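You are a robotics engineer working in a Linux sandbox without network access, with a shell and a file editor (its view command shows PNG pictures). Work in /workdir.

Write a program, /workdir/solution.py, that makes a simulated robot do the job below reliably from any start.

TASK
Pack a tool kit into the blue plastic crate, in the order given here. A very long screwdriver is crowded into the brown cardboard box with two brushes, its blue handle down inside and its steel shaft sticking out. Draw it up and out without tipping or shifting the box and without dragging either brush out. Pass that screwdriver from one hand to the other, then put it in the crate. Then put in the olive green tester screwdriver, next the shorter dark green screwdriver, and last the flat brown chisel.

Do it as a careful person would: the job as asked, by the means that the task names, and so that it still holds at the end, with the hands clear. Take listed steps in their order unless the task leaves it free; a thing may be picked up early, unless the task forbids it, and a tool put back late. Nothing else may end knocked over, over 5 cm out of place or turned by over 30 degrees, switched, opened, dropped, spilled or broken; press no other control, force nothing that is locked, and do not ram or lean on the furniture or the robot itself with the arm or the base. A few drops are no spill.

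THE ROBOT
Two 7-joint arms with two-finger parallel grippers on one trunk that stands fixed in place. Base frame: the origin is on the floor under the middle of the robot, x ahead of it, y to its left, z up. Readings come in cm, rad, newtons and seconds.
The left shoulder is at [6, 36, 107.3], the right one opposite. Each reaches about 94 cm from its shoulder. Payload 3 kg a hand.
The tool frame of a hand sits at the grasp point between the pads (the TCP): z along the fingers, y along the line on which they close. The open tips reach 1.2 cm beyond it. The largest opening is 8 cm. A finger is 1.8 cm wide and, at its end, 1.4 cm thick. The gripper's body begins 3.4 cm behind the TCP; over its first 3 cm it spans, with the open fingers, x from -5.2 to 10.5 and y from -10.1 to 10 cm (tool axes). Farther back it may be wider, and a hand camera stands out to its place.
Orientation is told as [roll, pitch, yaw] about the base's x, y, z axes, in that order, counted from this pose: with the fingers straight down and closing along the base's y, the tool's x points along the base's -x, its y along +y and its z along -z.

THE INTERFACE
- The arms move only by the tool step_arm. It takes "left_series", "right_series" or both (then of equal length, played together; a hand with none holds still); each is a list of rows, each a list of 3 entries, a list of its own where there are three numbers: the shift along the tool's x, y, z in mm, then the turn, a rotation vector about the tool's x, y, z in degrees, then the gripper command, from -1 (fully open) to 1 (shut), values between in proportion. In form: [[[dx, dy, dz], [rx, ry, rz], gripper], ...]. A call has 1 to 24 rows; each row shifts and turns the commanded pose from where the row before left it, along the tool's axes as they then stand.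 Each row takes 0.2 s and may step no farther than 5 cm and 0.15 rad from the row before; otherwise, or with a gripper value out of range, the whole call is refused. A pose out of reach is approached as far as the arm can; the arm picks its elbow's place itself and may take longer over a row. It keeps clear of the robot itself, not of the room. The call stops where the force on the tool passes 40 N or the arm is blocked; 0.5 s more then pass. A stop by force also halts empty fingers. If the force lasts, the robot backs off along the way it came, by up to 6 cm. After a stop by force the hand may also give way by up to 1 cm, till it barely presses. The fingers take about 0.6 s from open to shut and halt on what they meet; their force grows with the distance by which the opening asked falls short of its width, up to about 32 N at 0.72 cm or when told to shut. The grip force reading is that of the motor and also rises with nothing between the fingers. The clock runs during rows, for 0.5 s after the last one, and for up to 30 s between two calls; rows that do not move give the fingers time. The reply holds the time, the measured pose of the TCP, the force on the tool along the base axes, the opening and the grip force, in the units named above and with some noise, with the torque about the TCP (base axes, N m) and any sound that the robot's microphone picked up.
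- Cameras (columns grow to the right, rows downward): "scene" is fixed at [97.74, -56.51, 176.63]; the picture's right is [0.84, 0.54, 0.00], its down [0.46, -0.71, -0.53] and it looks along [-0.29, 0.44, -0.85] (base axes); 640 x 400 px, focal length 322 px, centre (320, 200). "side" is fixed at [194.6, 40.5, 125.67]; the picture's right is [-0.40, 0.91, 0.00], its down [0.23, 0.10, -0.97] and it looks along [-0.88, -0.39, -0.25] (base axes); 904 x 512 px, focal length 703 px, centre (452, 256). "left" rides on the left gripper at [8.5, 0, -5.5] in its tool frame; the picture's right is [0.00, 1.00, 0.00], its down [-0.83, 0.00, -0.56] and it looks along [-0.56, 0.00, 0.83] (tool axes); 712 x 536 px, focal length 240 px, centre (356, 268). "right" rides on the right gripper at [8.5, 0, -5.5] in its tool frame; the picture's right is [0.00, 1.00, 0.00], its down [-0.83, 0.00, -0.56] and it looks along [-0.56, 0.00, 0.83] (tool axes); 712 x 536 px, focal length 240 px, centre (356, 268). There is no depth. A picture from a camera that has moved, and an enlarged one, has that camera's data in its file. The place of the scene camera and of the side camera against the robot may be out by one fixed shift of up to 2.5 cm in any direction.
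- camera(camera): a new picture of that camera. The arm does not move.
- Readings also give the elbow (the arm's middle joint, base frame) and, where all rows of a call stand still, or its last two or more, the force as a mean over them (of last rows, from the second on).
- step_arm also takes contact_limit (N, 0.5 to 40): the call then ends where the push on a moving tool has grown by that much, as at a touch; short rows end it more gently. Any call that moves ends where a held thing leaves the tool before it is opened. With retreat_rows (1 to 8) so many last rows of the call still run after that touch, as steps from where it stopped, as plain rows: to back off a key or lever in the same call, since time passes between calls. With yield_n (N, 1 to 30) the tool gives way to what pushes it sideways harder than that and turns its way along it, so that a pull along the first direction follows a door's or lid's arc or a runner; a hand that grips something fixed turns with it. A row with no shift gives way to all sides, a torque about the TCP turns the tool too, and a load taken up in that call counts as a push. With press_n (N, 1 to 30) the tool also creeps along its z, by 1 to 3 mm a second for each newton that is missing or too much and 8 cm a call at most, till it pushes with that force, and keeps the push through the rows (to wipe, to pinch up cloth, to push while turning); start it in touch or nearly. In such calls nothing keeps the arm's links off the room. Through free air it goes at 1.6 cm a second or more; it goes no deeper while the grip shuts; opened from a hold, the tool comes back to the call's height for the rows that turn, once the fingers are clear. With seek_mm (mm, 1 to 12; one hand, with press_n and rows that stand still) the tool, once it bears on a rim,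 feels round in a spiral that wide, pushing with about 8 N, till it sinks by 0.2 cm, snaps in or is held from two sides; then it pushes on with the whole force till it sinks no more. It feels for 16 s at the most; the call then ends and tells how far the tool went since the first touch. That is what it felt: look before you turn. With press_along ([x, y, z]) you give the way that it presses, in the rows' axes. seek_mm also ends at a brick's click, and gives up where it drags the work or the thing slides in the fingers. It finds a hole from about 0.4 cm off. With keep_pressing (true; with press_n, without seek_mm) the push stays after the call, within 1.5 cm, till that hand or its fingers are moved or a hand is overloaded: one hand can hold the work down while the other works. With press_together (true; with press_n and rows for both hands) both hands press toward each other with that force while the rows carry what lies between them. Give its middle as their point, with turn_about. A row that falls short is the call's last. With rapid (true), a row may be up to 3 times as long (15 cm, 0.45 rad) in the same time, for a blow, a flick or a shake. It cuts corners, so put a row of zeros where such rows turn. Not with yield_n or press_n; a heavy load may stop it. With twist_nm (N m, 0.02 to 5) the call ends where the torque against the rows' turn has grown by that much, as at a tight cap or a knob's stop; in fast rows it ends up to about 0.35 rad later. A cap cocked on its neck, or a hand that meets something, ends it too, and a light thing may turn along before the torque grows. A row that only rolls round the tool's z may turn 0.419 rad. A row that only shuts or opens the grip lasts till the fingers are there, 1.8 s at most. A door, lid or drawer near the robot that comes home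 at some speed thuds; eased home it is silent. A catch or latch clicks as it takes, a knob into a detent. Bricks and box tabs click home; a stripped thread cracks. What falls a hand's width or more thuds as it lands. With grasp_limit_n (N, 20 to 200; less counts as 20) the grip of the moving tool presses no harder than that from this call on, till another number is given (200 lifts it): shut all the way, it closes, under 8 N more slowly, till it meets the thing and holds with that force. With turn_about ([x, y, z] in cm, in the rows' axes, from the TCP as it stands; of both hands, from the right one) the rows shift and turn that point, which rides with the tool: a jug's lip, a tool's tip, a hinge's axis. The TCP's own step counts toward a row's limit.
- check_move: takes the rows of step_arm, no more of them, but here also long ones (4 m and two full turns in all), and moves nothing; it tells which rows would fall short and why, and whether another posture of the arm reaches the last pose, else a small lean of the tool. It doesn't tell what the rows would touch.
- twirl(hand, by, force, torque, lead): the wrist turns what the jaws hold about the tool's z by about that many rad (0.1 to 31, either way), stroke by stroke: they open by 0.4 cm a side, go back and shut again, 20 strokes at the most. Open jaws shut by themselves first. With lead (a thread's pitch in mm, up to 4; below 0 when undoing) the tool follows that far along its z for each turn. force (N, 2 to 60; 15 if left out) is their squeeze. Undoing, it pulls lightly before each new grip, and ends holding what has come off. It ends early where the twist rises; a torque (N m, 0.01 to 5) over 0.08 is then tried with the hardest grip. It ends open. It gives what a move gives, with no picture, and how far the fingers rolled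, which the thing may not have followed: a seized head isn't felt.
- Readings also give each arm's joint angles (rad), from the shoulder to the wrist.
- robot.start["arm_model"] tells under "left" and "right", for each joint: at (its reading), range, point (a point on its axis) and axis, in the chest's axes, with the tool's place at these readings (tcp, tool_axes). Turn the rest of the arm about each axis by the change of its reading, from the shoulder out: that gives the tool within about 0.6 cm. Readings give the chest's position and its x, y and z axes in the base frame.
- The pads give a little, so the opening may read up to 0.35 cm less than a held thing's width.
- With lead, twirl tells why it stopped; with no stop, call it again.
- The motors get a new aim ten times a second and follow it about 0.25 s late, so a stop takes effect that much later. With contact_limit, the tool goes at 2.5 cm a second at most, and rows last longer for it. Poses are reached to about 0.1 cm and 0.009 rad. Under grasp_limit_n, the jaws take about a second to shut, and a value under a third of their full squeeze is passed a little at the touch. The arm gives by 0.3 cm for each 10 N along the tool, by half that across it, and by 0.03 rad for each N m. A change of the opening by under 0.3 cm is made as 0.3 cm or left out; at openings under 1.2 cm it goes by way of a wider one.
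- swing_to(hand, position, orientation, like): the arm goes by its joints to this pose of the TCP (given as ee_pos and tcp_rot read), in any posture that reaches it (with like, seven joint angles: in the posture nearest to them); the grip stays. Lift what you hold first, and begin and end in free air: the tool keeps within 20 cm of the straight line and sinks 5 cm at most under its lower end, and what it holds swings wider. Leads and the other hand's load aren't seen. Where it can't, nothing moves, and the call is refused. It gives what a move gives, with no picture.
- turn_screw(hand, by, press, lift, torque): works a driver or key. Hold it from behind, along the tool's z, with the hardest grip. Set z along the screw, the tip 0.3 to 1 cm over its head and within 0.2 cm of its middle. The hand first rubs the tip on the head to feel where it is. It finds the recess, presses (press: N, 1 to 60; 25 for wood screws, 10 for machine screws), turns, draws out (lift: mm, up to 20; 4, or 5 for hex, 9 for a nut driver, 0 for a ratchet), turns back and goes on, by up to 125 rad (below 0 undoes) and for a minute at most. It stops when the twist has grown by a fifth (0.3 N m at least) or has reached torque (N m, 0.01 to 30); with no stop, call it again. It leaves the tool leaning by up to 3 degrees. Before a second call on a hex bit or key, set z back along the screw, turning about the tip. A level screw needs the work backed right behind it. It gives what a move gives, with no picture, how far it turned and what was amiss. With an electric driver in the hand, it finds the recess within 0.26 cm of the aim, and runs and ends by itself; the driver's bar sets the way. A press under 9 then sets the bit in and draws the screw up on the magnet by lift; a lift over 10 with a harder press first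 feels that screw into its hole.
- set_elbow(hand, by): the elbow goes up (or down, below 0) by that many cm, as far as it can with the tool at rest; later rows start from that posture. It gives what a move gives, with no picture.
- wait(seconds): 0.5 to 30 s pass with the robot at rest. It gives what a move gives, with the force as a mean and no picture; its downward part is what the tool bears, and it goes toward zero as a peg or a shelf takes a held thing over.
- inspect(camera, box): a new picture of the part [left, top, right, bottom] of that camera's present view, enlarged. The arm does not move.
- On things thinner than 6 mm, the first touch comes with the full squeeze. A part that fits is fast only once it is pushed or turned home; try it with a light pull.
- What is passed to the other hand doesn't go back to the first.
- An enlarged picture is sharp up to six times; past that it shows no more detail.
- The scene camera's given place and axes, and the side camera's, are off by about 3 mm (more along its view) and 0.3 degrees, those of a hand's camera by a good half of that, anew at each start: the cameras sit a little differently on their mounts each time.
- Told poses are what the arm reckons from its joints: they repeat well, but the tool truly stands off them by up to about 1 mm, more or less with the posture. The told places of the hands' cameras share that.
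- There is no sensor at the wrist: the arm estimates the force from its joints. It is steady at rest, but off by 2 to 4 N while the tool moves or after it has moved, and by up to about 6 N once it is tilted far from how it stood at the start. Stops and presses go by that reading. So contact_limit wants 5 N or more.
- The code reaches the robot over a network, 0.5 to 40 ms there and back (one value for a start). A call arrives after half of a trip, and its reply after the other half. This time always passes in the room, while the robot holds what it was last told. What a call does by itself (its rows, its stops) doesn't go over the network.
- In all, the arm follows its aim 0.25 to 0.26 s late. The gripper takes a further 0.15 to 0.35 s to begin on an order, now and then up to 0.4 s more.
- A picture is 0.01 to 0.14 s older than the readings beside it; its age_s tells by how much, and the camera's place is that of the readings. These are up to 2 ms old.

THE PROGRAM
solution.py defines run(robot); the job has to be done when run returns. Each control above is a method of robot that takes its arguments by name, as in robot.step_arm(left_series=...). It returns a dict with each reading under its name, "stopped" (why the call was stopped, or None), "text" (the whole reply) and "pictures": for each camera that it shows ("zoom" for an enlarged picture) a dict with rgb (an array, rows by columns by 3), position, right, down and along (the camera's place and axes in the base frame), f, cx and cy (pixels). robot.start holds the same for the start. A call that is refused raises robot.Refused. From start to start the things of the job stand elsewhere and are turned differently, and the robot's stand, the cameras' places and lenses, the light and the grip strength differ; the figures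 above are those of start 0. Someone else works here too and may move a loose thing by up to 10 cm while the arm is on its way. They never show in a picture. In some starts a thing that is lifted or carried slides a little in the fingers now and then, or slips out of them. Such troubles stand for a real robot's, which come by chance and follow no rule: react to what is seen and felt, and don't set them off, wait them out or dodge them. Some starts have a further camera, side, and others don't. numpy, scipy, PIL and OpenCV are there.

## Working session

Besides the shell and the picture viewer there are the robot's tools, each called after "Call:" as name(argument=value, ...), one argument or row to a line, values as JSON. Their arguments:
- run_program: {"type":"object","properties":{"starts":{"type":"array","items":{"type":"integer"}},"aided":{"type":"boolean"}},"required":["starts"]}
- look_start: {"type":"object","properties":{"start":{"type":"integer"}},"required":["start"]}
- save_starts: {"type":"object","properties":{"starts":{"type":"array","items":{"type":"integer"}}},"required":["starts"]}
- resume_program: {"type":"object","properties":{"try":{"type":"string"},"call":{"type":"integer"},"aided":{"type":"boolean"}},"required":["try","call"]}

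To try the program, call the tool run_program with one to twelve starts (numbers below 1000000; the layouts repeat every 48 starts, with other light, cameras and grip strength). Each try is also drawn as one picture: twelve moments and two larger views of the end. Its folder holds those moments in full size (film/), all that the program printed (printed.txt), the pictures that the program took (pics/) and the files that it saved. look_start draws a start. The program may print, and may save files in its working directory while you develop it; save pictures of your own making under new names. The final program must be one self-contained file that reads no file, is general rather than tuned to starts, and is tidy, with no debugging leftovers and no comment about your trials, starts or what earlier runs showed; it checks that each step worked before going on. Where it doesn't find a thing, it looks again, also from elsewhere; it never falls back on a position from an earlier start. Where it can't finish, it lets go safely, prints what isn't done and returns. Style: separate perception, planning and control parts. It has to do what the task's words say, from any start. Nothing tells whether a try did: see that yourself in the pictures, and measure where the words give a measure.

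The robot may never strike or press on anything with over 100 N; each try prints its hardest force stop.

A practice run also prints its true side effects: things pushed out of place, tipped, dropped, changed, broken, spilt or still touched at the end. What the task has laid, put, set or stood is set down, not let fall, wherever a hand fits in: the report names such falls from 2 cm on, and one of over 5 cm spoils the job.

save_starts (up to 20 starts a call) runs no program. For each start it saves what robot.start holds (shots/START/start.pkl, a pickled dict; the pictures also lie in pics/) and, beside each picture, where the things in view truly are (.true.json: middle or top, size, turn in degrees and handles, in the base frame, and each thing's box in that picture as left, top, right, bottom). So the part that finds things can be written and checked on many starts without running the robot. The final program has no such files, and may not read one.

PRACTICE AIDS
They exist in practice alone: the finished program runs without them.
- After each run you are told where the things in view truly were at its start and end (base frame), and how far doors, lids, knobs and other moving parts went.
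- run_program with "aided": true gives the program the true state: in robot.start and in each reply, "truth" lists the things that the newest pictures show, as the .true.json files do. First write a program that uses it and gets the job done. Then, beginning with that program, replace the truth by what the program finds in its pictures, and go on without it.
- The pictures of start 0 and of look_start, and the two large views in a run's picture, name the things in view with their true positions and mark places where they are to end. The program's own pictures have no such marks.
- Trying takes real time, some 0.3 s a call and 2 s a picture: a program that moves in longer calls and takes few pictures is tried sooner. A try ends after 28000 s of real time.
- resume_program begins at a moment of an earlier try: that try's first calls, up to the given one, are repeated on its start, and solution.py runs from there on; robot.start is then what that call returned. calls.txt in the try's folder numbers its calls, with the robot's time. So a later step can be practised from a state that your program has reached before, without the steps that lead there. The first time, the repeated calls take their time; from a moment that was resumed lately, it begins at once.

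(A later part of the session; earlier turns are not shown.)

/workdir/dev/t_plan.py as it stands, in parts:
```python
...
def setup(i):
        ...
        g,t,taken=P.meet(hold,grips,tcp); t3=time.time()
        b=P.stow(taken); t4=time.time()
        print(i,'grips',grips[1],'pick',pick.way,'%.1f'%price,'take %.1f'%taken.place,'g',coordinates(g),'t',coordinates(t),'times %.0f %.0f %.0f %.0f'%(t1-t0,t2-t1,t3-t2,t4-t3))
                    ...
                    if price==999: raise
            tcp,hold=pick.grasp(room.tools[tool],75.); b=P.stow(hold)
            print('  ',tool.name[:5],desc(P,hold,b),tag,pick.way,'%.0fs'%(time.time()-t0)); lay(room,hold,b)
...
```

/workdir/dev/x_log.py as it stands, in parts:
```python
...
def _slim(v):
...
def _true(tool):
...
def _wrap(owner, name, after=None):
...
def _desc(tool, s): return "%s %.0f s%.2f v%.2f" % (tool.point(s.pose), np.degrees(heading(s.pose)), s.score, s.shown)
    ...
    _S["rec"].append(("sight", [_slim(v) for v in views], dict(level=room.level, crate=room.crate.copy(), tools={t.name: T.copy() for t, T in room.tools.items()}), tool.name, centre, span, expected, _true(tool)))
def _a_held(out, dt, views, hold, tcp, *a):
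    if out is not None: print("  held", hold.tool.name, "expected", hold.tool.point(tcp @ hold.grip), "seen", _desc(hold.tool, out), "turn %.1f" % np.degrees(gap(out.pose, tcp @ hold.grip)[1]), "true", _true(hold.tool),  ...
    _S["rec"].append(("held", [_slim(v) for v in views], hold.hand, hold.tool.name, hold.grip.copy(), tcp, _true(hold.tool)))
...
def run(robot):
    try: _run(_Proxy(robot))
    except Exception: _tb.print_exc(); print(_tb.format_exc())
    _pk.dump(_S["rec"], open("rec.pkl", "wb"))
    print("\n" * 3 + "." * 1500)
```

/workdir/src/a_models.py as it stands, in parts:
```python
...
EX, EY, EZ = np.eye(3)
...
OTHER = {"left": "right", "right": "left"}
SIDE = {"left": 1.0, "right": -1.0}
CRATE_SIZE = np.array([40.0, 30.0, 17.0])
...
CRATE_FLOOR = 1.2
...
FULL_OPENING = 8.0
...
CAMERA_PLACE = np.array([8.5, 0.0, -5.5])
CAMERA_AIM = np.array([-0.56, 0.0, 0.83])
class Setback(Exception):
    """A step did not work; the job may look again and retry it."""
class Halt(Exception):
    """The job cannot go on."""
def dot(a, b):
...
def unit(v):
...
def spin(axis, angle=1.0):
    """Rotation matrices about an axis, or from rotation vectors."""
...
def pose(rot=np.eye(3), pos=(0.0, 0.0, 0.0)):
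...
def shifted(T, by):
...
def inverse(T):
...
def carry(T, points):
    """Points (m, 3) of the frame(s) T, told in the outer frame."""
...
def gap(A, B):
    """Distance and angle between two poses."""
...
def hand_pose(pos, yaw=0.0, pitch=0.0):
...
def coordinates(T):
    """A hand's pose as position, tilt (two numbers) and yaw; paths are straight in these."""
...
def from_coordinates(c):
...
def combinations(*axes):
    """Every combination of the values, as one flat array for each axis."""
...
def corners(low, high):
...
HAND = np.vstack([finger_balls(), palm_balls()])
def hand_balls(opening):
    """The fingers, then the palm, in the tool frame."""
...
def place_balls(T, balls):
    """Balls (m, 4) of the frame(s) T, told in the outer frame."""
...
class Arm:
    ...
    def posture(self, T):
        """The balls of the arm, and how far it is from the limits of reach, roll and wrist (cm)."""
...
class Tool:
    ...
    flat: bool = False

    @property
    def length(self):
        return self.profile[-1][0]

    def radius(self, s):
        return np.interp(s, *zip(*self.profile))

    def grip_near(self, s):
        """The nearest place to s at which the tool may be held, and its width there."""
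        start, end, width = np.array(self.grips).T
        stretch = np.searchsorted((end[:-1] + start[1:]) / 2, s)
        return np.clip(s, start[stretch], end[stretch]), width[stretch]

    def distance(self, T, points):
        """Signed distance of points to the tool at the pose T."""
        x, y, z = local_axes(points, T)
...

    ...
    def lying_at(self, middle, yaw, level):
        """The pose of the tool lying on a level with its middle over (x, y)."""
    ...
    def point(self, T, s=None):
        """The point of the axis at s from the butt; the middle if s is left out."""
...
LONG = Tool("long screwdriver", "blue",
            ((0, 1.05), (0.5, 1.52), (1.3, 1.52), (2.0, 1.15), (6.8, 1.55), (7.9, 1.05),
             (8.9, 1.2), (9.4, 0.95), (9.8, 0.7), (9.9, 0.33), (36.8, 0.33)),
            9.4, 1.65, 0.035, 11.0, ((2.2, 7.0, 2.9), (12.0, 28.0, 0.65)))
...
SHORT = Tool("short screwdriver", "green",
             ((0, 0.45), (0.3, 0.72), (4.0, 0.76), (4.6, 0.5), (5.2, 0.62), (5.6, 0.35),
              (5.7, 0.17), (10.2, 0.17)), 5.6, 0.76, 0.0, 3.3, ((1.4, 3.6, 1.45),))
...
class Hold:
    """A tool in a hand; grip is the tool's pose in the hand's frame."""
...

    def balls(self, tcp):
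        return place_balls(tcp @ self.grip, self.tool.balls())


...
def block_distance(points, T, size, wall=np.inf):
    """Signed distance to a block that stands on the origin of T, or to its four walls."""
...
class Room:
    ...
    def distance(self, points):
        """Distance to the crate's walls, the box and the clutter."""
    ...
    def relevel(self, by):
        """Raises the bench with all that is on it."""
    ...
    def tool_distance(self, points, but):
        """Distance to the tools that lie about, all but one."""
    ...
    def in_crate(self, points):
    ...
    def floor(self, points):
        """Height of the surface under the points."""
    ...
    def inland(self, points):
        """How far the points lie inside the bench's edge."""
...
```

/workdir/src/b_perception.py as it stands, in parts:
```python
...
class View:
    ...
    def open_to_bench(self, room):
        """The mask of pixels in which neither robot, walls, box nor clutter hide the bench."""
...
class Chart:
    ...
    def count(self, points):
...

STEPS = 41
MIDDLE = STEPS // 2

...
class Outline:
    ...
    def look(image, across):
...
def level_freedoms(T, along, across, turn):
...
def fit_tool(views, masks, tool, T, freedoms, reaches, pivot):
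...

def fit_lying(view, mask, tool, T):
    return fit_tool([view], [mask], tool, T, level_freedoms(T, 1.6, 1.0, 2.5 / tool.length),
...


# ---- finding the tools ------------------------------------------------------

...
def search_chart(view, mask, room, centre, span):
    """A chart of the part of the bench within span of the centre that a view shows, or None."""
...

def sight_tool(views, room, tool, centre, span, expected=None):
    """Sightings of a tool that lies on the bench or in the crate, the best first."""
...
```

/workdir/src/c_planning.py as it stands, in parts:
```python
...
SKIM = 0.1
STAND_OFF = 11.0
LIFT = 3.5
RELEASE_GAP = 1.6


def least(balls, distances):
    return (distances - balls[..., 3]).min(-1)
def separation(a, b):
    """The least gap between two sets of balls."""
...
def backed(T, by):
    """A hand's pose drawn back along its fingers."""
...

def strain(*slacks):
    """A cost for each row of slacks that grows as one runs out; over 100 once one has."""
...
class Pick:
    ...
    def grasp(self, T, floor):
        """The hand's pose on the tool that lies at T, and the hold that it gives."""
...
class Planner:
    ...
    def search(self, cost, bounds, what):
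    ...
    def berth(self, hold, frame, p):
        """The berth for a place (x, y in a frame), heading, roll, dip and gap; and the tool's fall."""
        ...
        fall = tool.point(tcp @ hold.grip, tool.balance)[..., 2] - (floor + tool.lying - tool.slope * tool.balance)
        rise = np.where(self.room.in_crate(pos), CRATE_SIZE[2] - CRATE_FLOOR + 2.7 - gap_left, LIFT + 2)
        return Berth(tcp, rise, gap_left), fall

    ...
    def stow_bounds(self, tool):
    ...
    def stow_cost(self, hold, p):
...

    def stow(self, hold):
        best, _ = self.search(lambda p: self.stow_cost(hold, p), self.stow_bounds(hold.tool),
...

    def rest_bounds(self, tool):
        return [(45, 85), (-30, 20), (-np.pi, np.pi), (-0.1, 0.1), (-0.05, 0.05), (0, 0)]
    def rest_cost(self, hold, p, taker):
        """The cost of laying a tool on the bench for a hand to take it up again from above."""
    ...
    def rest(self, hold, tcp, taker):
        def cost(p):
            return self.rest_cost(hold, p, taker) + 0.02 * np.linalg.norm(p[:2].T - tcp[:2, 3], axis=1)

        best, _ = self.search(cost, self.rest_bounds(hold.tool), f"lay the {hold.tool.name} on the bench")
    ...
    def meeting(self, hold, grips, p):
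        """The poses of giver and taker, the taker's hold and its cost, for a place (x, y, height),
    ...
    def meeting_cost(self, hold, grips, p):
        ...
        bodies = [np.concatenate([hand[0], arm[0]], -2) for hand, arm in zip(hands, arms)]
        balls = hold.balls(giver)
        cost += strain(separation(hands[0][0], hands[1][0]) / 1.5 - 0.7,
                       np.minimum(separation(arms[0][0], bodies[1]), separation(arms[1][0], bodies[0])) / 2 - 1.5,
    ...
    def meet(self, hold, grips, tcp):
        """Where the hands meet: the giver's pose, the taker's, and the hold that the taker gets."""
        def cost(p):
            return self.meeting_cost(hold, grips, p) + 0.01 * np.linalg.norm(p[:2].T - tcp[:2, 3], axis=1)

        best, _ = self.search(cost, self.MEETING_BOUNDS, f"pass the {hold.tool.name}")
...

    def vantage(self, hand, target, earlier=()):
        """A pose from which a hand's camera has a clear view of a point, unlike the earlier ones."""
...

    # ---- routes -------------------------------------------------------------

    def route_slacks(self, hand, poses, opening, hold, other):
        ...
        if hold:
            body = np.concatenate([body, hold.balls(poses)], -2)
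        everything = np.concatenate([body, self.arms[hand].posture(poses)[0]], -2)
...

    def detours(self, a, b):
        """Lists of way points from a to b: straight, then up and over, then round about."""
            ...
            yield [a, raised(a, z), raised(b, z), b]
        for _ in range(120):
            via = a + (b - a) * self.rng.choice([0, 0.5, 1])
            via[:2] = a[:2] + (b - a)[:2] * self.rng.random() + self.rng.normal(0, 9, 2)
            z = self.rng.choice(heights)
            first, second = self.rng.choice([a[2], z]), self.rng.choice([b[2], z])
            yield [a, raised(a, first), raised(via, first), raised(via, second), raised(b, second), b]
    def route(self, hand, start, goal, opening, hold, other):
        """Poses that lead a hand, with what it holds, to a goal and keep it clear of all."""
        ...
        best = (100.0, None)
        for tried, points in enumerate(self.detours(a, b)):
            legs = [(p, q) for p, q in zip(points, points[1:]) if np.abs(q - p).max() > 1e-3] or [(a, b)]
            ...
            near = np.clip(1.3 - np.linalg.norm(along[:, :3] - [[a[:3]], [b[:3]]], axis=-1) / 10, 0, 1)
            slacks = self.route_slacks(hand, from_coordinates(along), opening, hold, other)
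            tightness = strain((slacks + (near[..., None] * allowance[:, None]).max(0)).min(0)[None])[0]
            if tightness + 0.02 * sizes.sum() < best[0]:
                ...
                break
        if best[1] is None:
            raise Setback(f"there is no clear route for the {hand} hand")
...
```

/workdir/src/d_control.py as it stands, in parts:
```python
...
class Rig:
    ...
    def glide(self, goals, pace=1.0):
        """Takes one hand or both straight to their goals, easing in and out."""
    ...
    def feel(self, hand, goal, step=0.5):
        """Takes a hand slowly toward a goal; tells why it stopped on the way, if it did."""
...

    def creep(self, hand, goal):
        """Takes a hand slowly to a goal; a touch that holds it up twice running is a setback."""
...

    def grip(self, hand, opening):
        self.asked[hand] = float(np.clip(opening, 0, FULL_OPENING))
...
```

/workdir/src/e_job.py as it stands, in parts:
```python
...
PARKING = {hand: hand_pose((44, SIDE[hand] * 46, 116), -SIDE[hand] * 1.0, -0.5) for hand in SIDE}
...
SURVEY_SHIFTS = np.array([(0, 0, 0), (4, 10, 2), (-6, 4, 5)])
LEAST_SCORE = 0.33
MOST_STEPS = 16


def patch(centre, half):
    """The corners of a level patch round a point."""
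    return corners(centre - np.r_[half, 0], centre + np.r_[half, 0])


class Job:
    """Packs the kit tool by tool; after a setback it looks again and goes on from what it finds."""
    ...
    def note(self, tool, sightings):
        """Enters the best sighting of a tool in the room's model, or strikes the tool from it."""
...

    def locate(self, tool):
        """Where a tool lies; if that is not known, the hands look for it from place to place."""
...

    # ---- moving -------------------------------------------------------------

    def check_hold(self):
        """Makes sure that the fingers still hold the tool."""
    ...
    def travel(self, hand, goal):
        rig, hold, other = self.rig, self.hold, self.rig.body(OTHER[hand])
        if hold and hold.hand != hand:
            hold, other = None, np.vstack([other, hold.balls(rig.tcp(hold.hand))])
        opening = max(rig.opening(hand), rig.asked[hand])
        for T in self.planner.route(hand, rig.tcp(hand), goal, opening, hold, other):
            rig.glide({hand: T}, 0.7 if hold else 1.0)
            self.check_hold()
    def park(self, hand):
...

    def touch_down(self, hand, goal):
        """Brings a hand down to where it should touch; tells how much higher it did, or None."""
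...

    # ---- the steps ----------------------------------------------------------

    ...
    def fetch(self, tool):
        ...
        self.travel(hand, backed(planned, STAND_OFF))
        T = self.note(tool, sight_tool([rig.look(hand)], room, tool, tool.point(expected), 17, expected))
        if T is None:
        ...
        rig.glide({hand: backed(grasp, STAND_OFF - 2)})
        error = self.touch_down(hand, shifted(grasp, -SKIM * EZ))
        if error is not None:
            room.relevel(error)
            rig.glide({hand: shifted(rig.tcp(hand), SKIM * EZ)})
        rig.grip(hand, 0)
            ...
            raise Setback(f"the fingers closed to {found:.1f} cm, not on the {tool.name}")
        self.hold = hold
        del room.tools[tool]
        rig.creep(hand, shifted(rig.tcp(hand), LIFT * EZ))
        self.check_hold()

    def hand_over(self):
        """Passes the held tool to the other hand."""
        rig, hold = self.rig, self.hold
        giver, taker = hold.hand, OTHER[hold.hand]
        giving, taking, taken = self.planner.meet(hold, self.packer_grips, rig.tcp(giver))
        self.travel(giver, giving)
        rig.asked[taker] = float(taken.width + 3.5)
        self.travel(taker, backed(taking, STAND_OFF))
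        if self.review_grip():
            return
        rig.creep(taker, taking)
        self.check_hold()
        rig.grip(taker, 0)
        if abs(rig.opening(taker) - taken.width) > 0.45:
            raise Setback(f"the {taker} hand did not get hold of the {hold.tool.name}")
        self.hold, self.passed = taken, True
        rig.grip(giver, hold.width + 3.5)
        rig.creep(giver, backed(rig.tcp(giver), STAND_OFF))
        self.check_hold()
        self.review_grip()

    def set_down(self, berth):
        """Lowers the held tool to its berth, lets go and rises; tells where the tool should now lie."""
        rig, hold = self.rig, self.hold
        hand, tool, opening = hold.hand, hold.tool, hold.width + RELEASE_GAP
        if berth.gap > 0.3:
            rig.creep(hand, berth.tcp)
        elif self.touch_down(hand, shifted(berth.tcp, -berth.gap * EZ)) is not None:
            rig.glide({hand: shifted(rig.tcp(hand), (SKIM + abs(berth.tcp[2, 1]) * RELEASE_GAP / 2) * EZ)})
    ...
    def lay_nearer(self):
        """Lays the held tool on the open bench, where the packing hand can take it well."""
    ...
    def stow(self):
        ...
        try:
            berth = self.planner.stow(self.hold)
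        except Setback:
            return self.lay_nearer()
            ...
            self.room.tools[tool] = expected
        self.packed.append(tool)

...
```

View /workdir/dev/m1.png

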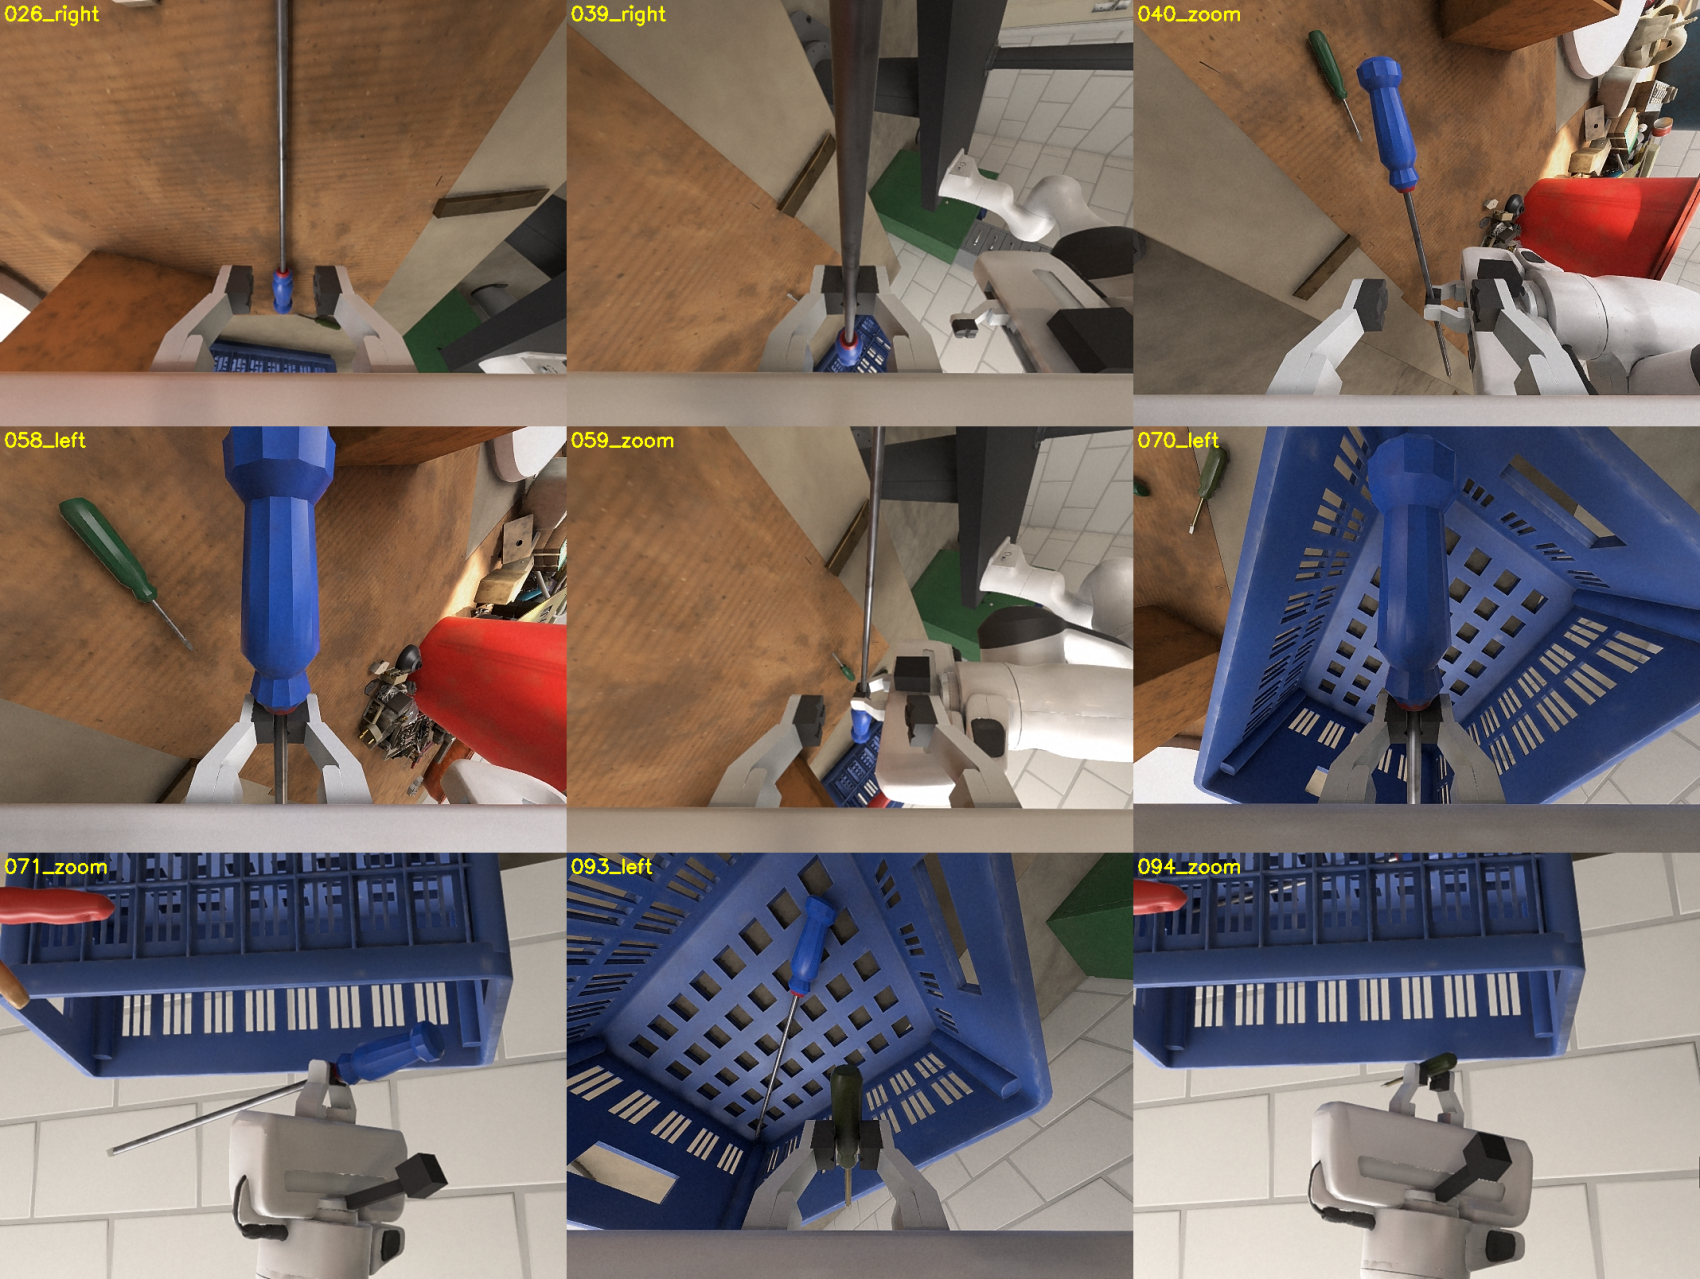

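```bash
cd /workdir && python3 - <<'E'
def edit(path, pairs):
    s=open(path).read()
    for p in pairs:
        if len(p)==2:
            assert s.count(p[0])==1,(path,p[0],s.count(p[0])); s=s.replace(p[0],p[1])
        else:
            a=s.index(p[0]); b=s.index(p[1],a) if p[1] else len(s); s=s[:a]+p[2]+s[b:]
    open(path,'w').write(s)
open('dev/ed.py','w').write('''def edit(path, pairs):
    path='/workdir/src/'+path
    s=open(path).read()
    for p in pairs:
        if len(p)==2:
            assert s.count(p[0])==1,(path,p[0],s.count(p[0])); s=s.replace(p[0],p[1])
        else:
            assert s.count(p[0])==1,(path,p[0],s.count(p[0]))
            a=s.index(p[0]); b=s.index(p[1],a) if p[1] else len(s); s=s[:a]+p[2]+s[b:]
    open(path,'w').write(s)
''')
edit('src/a_models.py',[('''    def balls(self, tcp):
        return place_balls(tcp @ self.grip, self.tool.balls())
''','''    @property
    def lever(self):
        """How far the tool's farther end is from the fingers."""
        return np.maximum(self.place, self.tool.length - self.place)

    def balls(self, tcp, swing=0.0):
        """The tool's balls, swollen by what a swing about the fingers would sweep."""
        balls = place_balls(tcp @ self.grip, self.tool.balls())
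        if swing:
            balls[..., 3] += swing * np.linalg.norm(balls[..., :3] - tcp[..., None, :3, 3], axis=-1)
        return balls

    def ends(self):
        return self.tool.point(self.grip, [0, self.tool.length])
''')])
edit('src/b_perception.py',[('def fit_lying(','# ---- finding the tools','''def end_on(view, tool, T):
    """Whether a view shows a tool's handle so nearly from one end that its place along the axis is lost."""
    return abs(unit(tool.point(T, tool.handle / 2) - view.eye) @ T[:3, 0]) > 0.8


def fit_lying(view, mask, tool, T):
    freedoms = level_freedoms(T, 0.0 if end_on(view, tool, T) else 1.6, 1.0, 2.5 / tool.length)
    return fit_tool([view], [mask], tool, T, freedoms, (1.6, 0.8, 0.4), tool.point(T, tool.handle / 2))


'''),
('def sight_tool(',None,'''def sight_tool(views, room, tool, centre, span):
    """Sightings of a tool that lies on the bench or in the crate, the best first."""
    sightings = []
    for view in views:
        mask = view.open_to_bench(room)
        chart = search_chart(view, mask, room, centre, span)
        if chart is None:
            continue
        guess = bar_guesses if tool.flat else handle_guesses
        for middle, yaw in guess(tool, view, mask, chart, room.floor(centre) + tool.lying * (1 + tool.flat)):
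            T = tool.lying_at(middle, yaw, room.floor(np.r_[middle, 0]))
            if room.inland(middle) > -2 and not end_on(view, tool, T):
                sightings.append(fit_lying(view, mask, tool, T))
    spine = np.linspace(0, tool.handle, 7)
    sightings = [s for s in sightings
                 if s.shown > 0.4 and np.median(room.tool_distance(tool.point(s.pose, spine), tool)) > 0.2]
    return sorted(sightings, key=lambda s: -s.score * min(s.shown + 0.3, 1))


def sight_again(view, room, tool, T):
    """Sightings of a tool that is expected at T; the one there comes first if it is sure."""
    there = fit_lying(view, view.open_to_bench(room), tool, T)
    if there.score > SURE_SCORE and there.shown > 0.15:
        return [there]
    others = sight_tool([view], room, tool, tool.point(T), 17)
    return sorted(others + [there] * bool(there.shown > 0.15), key=lambda s: -s.score)


def sight_held(view, hold, tcp):
    """A sighting, from the side, of a held tool that may have slid or swung between the fingers."""
    tool, expected, closing = hold.tool, tcp @ hold.grip, tcp[:3, 1]
    step = 1.6 / hold.lever
    slides, swings = combinations(np.arange(-2, 3) * 2.0, np.arange(-int(0.9 / step), int(0.9 / step) + 1) * step)
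    oddness = np.hypot(slides / 2.5, swings / 0.25)
    best, best_merit = None, -np.inf
    for k in np.argsort(oddness):
        if best and best_merit > SURE_SCORE and oddness[k] > 0.6:
            break
        T = pose(spin(closing, swings[k]), tcp[:3, 3]) @ shifted(expected, expected[:3, 0] * slides[k] - tcp[:3, 3])
        freedoms = [np.r_[T[:3, 0] * 1.5, 0, 0, 0], np.r_[np.cross(T[:3, 0], closing) * 0.8, 0, 0, 0],
                    np.r_[0, 0, 0, closing * step]]
        sighting = fit_tool([view], [view.clear], tool, T, freedoms, (1.5, 0.7, 0.4), tcp[:3, 3])
        merit = sighting.score * min(sighting.shown / 0.3, 1) - 0.02 * oddness[k]
        if merit > best_merit:
            best, best_merit = sighting, merit
    return best
'''),
('''STEPS = 41
''','''LEAST_SCORE, SURE_SCORE = 0.33, 0.45
STEPS = 41
''')])
edit('src/c_planning.py',[
("RELEASE_GAP = 1.6\n","RELEASE_GAP = 1.6\nSWING = 0.12\n"),
("        rise = np.where(self.room.in_crate(pos), CRATE_SIZE[2] - CRATE_FLOOR + 2.7 - gap_left, LIFT + 2)\n",
 "        rise = np.where(self.room.in_crate(pos), CRATE_SIZE[2] - CRATE_FLOOR + 2 - gap_left, LIFT) + SWING * hold.lever\n"),
('    def stow(self, hold):','    def rest_bounds','''    def stow(self, hold, tcp):
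        def cost(p):
            return self.stow_cost(hold, p) + effort_of(tcp, self.berth(hold, self.room.crate, p)[0].tcp)

        best, _ = self.search(cost, self.stow_bounds(hold.tool), f"lay the {hold.tool.name} in the crate")
        return self.berth(hold, self.room.crate, best)[0]

'''),
('''            return self.rest_cost(hold, p, taker) + 0.02 * np.linalg.norm(p[:2].T - tcp[:2, 3], axis=1)
''','''            return self.rest_cost(hold, p, taker) + effort_of(tcp, self.berth(hold, pose(), p)[0].tcp)
'''),
('''            return self.meeting_cost(hold, grips, p) + 0.01 * np.linalg.norm(p[:2].T - tcp[:2, 3], axis=1)
''','''            return self.meeting_cost(hold, grips, p) + effort_of(tcp, self.meeting(hold, grips, p)[0])
'''),
('def strain(','def strain(','''def effort_of(start, goals):
    """A small cost for how far a hand has to go and to turn."""
    cosine = ((start[:3, :3] * goals[..., :3, :3]).sum((-1, -2)) - 1) / 2
    return 0.015 * np.linalg.norm(goals[..., :3, 3] - start[:3, 3], axis=-1) + 0.3 * np.arccos(np.clip(cosine, -1, 1))


'''),
("        balls = hold.balls(giver)\n","        balls = hold.balls(giver, SWING)\n"),
('    def vantage(','    # ---- routes ---','''    def viewpoint(self, hand, now, points, other, flaw):
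        """A pose from which a hand's camera has the points in view, and its cost.
        flaw(eye, lines) is the caller's cost for places of the camera and its lines of sight."""
        def cost(tcp):
            eye = carry(tcp, CAMERA_PLACE[None])
            lines = np.linspace(points, eye, 24)[1:]
            body = np.concatenate([place_balls(tcp, HAND[::8]), self.arms[hand].posture(tcp)[0]], -2)
            price = strain(self.slacks(hand, tcp, FULL_OPENING) - (2, 0, 1, 3, 3, 6), separation(body, other[::4]) / 3 - 4)
            price += 20 * (1 - dot(unit(points.mean(0) - eye[:, 0]), tcp[:, :3, :3] @ CAMERA_AIM)[:, 0])
            price += 3 * np.exp(-np.maximum(self.room.distance(lines).min(0), 0) / 1.5).mean(-1)
            return price + flaw(eye[:, 0], lines) + effort_of(now, tcp)

        heights = self.room.level + np.array([14, 48])
        bounds = [(32, 90), (-55, 55), heights, (-np.pi, np.pi), (-1.0, 0.6)]
        best, price = self.search(lambda p: cost(hand_pose(p[:3].T, p[3], p[4])), bounds, "look")
        staying = cost(now[None])[0] - 1.0
        return (now, staying) if staying < price else (hand_pose(best[:3], *best[3:]), price)

    def overlook(self, hand, now, target, other, earlier):
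        """A pose that looks down on a place from elsewhere than the earlier eyes did, and its cost."""
        def flaw(eye, _):
            repeats = sum(4 * np.exp(-np.linalg.norm(eye - seen, axis=1) / 12) for seen in earlier)
            return repeats + 6 * (1 + unit(target - eye)[:, 2]) + (np.linalg.norm(target - eye, axis=1) / 20 - 2) ** 2

        return self.viewpoint(hand, now, patch(target, (4, 4))[::2], other, flaw)

    def side_view(self, now, hold, tcp, other):
        """A pose from which the free hand sees the held tool from the side."""
        points = hold.tool.point(tcp @ hold.grip, np.linspace(0, hold.tool.length, 7))

        def flaw(eye, lines):
            rays = points.mean(0) - eye
            hidden = block_distance(lines, backed(tcp, 30), np.array([7, 21, 26.6])).min(0) < 0.5
            return (4 * hidden.mean(-1) + 4 * (1 - np.abs(unit(rays) @ tcp[:3, 1])) ** 2
                    + (np.linalg.norm(rays, axis=1) / 50 - 0.9) ** 2)

        return self.viewpoint(OTHER[hold.hand], now, points, other, flaw)[0]

'''),
("hold.balls(poses)], -2)","hold.balls(poses, SWING)], -2)"),
('    def detours(self','    def detours(self','''    def hazard(self, hold, poses):
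        """How badly a tool would land if it fell: far, by a wall or near the bench's edge."""
        points = hold.tool.point(poses @ hold.grip, np.linspace(0, hold.tool.length, 5)[:, None])
        height = points[..., 2].mean(0) - self.room.level
        points[..., 2] = self.room.level + 2
        crowded = np.exp(-np.maximum(self.room.distance(points), 0) / 5).mean(0)
        return 0.04 * height + 1.5 * crowded + 2 * np.exp(-np.maximum(self.room.inland(points[1]), 0) / 5)

'''),
('''        for _ in range(120):
            via = a + (b - a) * self.rng.choice([0, 0.5, 1])
''','''        for _ in range(150):
            via = a + (b - a) * self.rng.choice([0, 0.5, 1, 1])
'''),
("first, second = self.rng.choice([a[2], z]), self.rng.choice([b[2], z])","first, second = self.rng.choice([a[2], a[2] + 3, z]), self.rng.choice([b[2], z])"),
('''            slacks = self.route_slacks(hand, from_coordinates(along), opening, hold, other)
''','        if best[1] is None:','''            poses = from_coordinates(along)
            price = sizes.sum() * (0.02 + (0.04 * self.hazard(hold, poses).mean() if hold else 0))
            if price + unavoidable > best[0] - 0.1:
                continue
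            slacks = self.route_slacks(hand, poses, opening, hold, other)
            price += strain((slacks + (near[..., None] * allowance[:, None]).max(0)).min(0)[None])[0]
            if price < best[0]:
                best = (price, legs)
'''),
("        for tried, points in enumerate(self.detours(a, b)):","        for points in self.detours(a, b):"),
('def least(','def least(','''def patch(centre, half):
    """The corners of a level patch round a point."""
    return corners(centre - np.r_[half, 0], centre + np.r_[half, 0])


''')])
edit('src/d_control.py',[('    def creep(','    def grip(','''    def creep(self, hand, goal, tolerance=0.25):
        """Takes a hand slowly to a goal and tells whether it got there. A touch that holds it up
        twice running, farther from the goal than the tolerance, is a setback."""
        for _ in range(4):
            before = gap(self.tcp(hand), goal)[0]
            stopped = self.feel(hand, goal)
            left = gap(self.tcp(hand), goal)[0]
            if left < (0.25 if stopped else 0.5):
                return True
            if before - left < 0.5:
                break
        if left > tolerance:
            raise Setback(f"the {hand} hand was held up {left:.1f} cm short")
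        return False

    def touch_down(self, hand, goal, early=0.0):
        """Brings a hand down to where it should touch; tells how much higher it did, or None."""
        if self.creep(hand, shifted(goal, 0.9 * EZ), early) and not self.feel(hand, shifted(goal, -0.8 * EZ), 0.15):
            return None
        return self.tcp(hand)[2, 3] - goal[2, 3]

''')])
edit('src/e_job.py',[
('LEAST_SCORE = 0.33\n',''),
('def patch(','class Job:',''),
('    def locate(','    # ---- moving','''    def look_over(self, target, eyes):
        """A view down on a place, from whichever hand has the better way to it."""
        rig, options = self.rig, []
        for hand in SIDE:
            with suppress(Setback):
                T, price = self.planner.overlook(hand, rig.tcp(hand), target, rig.body(OTHER[hand]), eyes)
                options.append((price, hand, T))
        if not options:
            raise Setback("no hand can look at the place")
        _, hand, T = min(options, key=lambda option: option[0])
        rig.grip(hand, FULL_OPENING)
        self.travel(hand, T)
        view = rig.look(hand, patch(target, (24, 24)))
        eyes.append(view.eye)
        return view

    def locate(self, tool):
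        """Where a tool lies; if that is not known, the hands look for it from place to place."""
        places = [self.last_seen[tool][:2]] * 2 if tool in self.last_seen else []
        places += [(60, -12), self.room.crate[:2, 3], (60, -36), (56, 14), (84, -24), (84, 0), (56, 40)] * 2
        eyes = []
        for place in places:
            if tool in self.room.tools:
                return self.room.tools[tool]
            target = np.r_[place, self.room.level]
            with suppress(Setback):
                self.note(tool, sight_tool([self.look_over(target, eyes)], self.room, tool, target, 28))
        raise Halt(f"the {tool.name} was not found")

    def review_grip(self, from_here=False):
        """Has the free hand's camera measure how the held tool sits; tells whether that has changed."""
        rig, hold = self.rig, self.hold
        tcp, watcher = rig.tcp(hold.hand), OTHER[hold.hand]
        if not from_here:
            self.travel(watcher, self.planner.side_view(rig.tcp(watcher), hold, tcp, rig.body(hold.hand)))
        ends = carry(tcp, hold.ends())
        margin = 3 + 0.2 * hold.lever
        sighting = sight_held(rig.look(watcher, corners(ends.min(0) - margin, ends.max(0) + margin)), hold, tcp)
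        self.check_hold()
        seen = Hold(hold.hand, hold.tool, inverse(tcp) @ sighting.pose)
        changed = sighting.score > LEAST_SCORE and np.linalg.norm(seen.ends() - hold.ends(), axis=1).max() > 0.7
        if changed:
            self.hold = seen
        return changed

'''),
('''        rig, hold, other = self.rig, self.hold, self.rig.body(OTHER[hand])
''','''        rig, hold, other = self.rig, self.hold, self.rig.body(OTHER[hand])
        if np.sum(gap(rig.tcp(hand), goal)) < 0.05:
            return
'''),
("0.7 if hold else 1.0","0.8 if hold else 1.0"),
('    def touch_down(','    # ---- the steps',''),
("sight_tool([rig.look(hand)], room, tool, tool.point(expected), 17, expected))","sight_again(rig.look(hand), room, tool, expected))"),
('''        error = self.touch_down(hand, shifted(grasp, -SKIM * EZ))
        if error is not None:
            room.relevel(error)
''','''        error = rig.touch_down(hand, shifted(grasp, -SKIM * EZ))
        if error is not None:
'''),
('''        self.hold = hold
        del room.tools[tool]
''','''        self.hold = hold
        del room.tools[tool]
        room.relevel(error or 0.0)
'''),
('''        rig.creep(hand, shifted(rig.tcp(hand), LIFT * EZ))
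        self.check_hold()
''','''        rig.creep(hand, shifted(rig.tcp(hand), LIFT * EZ))
        self.check_hold()
        if tool is LONG:
            self.review_grip()
'''),
('    def hand_over(','    def set_down(','''    def hand_over(self):
        """Passes the held tool to the other hand."""
        rig, planned = self.rig, self.hold
        giver, taker, tool = planned.hand, OTHER[planned.hand], planned.tool
        giving, taking, taken = self.planner.meet(planned, self.packer_grips, rig.tcp(giver))
        opening = float(taken.width + 3.5)
        if separation(rig.body(taker), place_balls(giving, HAND)) < 15:
            self.park(taker)
        self.travel(giver, giving)
        rig.asked[taker] = opening
        self.travel(taker, backed(taking, STAND_OFF))
        self.review_grip(from_here=True)
        taking = rig.tcp(giver) @ self.hold.grip @ inverse(giving @ planned.grip) @ taking
        if gap(backed(taking, STAND_OFF), rig.tcp(taker))[0] > 4:
            return
        rig.glide({taker: backed(taking, STAND_OFF - 2)})
        rig.creep(taker, taking, 0.6)
        self.check_hold()
        rig.grip(taker, 0)
        if abs(rig.opening(taker) - taken.width) > 0.45:
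            rig.grip(taker, opening)
            raise Setback(f"the {taker} hand did not get hold of the {tool.name}")
        self.hold, self.passed = taken, True
        rig.grip(giver, planned.width + 3.5)
        rig.creep(giver, backed(rig.tcp(giver), STAND_OFF))
        self.check_hold()

'''),
('''            rig.creep(hand, berth.tcp)
        elif self.touch_down(hand, shifted(berth.tcp, -berth.gap * EZ)) is not None:''','''            rig.creep(hand, berth.tcp, 1.0)
        elif rig.touch_down(hand, shifted(berth.tcp, -berth.gap * EZ), 1.2) is not None:'''),
('''            berth = self.planner.stow(self.hold)
''','        self.packed.append','''            berth = self.planner.stow(self.hold, self.rig.tcp(hand))
        except Setback:
            return self.lay_nearer()
        if gap(self.rig.tcp(hand), berth.tcp)[0] > 30:
            self.park(OTHER[hand])
        self.travel(hand, shifted(berth.tcp, berth.rise * EZ))
        if self.review_grip():
            return
        expected = self.set_down(berth)
        if self.note(tool, sight_again(self.rig.look(hand), self.room, tool, expected)) is None:
            self.room.tools[tool] = expected
'''),
])
# logging to a file
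s=open('dev/x_log.py').read()
s=s.replace('_S = {','''_print = print
_LOG = []
def print(*a):
    _LOG.append(" ".join(str(x) for x in a))
    if not str(a[0]).startswith((" ", "==")): _print("t%.0f" % _S["t"], *a)
_S = {''',1)
s=s.replace('''    print("\\n" * 3 + "." * 1500)''','''    open("log.txt", "w").write("\\n".join(_LOG) + "\\n")''')
s=s.replace('''def _a_held(out, dt, views, hold, tcp, *a):
''','''def _a_again(out, dt, view, room, tool, T):
    print("  again", tool.name, " | ".join(_desc(tool, s) for s in out[:3]), "expected", tool.point(T), "true", _true(tool), "%.1fs" % dt)
    _S["rec"].append(("again", [_slim(view)], dict(level=room.level, crate=room.crate.copy(), tools={t.name: T.copy() for t, T in room.tools.items()}), tool.name, T, _true(tool)))
_wrap(globals(), "sight_again", _a_again)
def _a_held(out, dt, view, hold, tcp, *a):
    views = [view]
''').replace("except Exception: _tb.print_exc(); print","except Exception: print")
open('dev/x_log.py','w').write(s)
s=open('dev/t_plan.py').read()
s=s.replace("P.stow(taken)","P.stow(taken,t)").replace("P.stow(hold)","P.stow(hold,tcp)")
open('dev/t_plan.py','w').write(s)
E
python3 dev/build.py x_log.py && cat > dev/t_route.py <<'E'
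import sys; sys.path.insert(0,'/workdir/dev')
from t_plan import *
def body(P,h,T): return np.vstack([place_balls(T,hand_balls(8.)),P.arms[h].posture(T)[0]])
for i in map(int,sys.argv[1:]):
    P,room=setup(i)
    pick,price=P.pick('left',SHORT,room.tools[SHORT],P.stow_bounds(SHORT),P.stow_cost)
    tcp,hold=pick.grasp(room.tools[SHORT],75.); tcp=shifted(tcp,EZ*LIFT); b=P.stow(hold,tcp); gate=shifted(b.tcp,EZ*b.rise)
    t0=time.time(); R=P.route('left',tcp,gate,1.4,hold,body(P,'right',PARKING['right']))
    print(i,coordinates(tcp),*[coordinates(T) for T in R],'%.1fs'%(time.time()-t0),sep='\n   ')
    t0=time.time(); V=P.side_view(PARKING['right'],hold,gate,body(P,'left',gate)); print('  view',coordinates(V),'%.1fs'%(time.time()-t0))
    t0=time.time(); R=P.route('right',PARKING['right'],V,8.,None,body(P,'left',gate)); print(len(R),'%.1fs'%(time.time()-t0))
    print(P.overlook('left',gate,np.array([60,0,75.]),body(P,'right',PARKING['right']),[]))
E
OMP_NUM_THREADS=1 python3 dev/t_route.py 11 14
```

```text
1775 lines
11
   [58.03 -6.77 79.87 -0.04  0.08  0.44]
   [58.03 -6.77 82.87 -0.04  0.08  0.44]
   [57.26  0.52 82.87 -0.04  0.08  0.44]
   [57.26  0.52 96.22 -0.04  0.08  0.44]
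   [64.7  28.49 96.22 -0.04  0.08  0.44]
   0.3s
  view [ 62.84 -19.85 112.09   0.73  -0.06   1.48] 0.5s
1 0.2s
(array([[ -0.72,  -0.52,  -0.46,  63.27],
       [ -0.43,   0.86,  -0.28,   2.7 ],
       [  0.54,   0.  ,  -0.84, 105.25],
       [  0.  ,   0.  ,   0.  ,   1.  ]]), np.float64(0.5441926831296289))
14
   [70.25 -9.32 79.85 -0.05  0.01 -1.78]
   [70.17 -8.2  79.85 -0.08  0.05 -1.77]
   [70.17 -8.2  96.29 -0.08  0.05 -1.77]
   [82.42 30.87 96.29 -0.08  0.05 -1.77]
   0.3s
  view [ 37.18   6.2  115.08   0.3   -0.59   0.46] 0.2s
1 0.1s
(array([[  0.16,   0.98,   0.08,  60.15],
       [  0.88,  -0.18,   0.44,  -0.31],
       [  0.45,   0.  ,  -0.89, 105.88],
       [  0.  ,   0.  ,   0.  ,   1.  ]]), np.float64(0.77947985861524))
```

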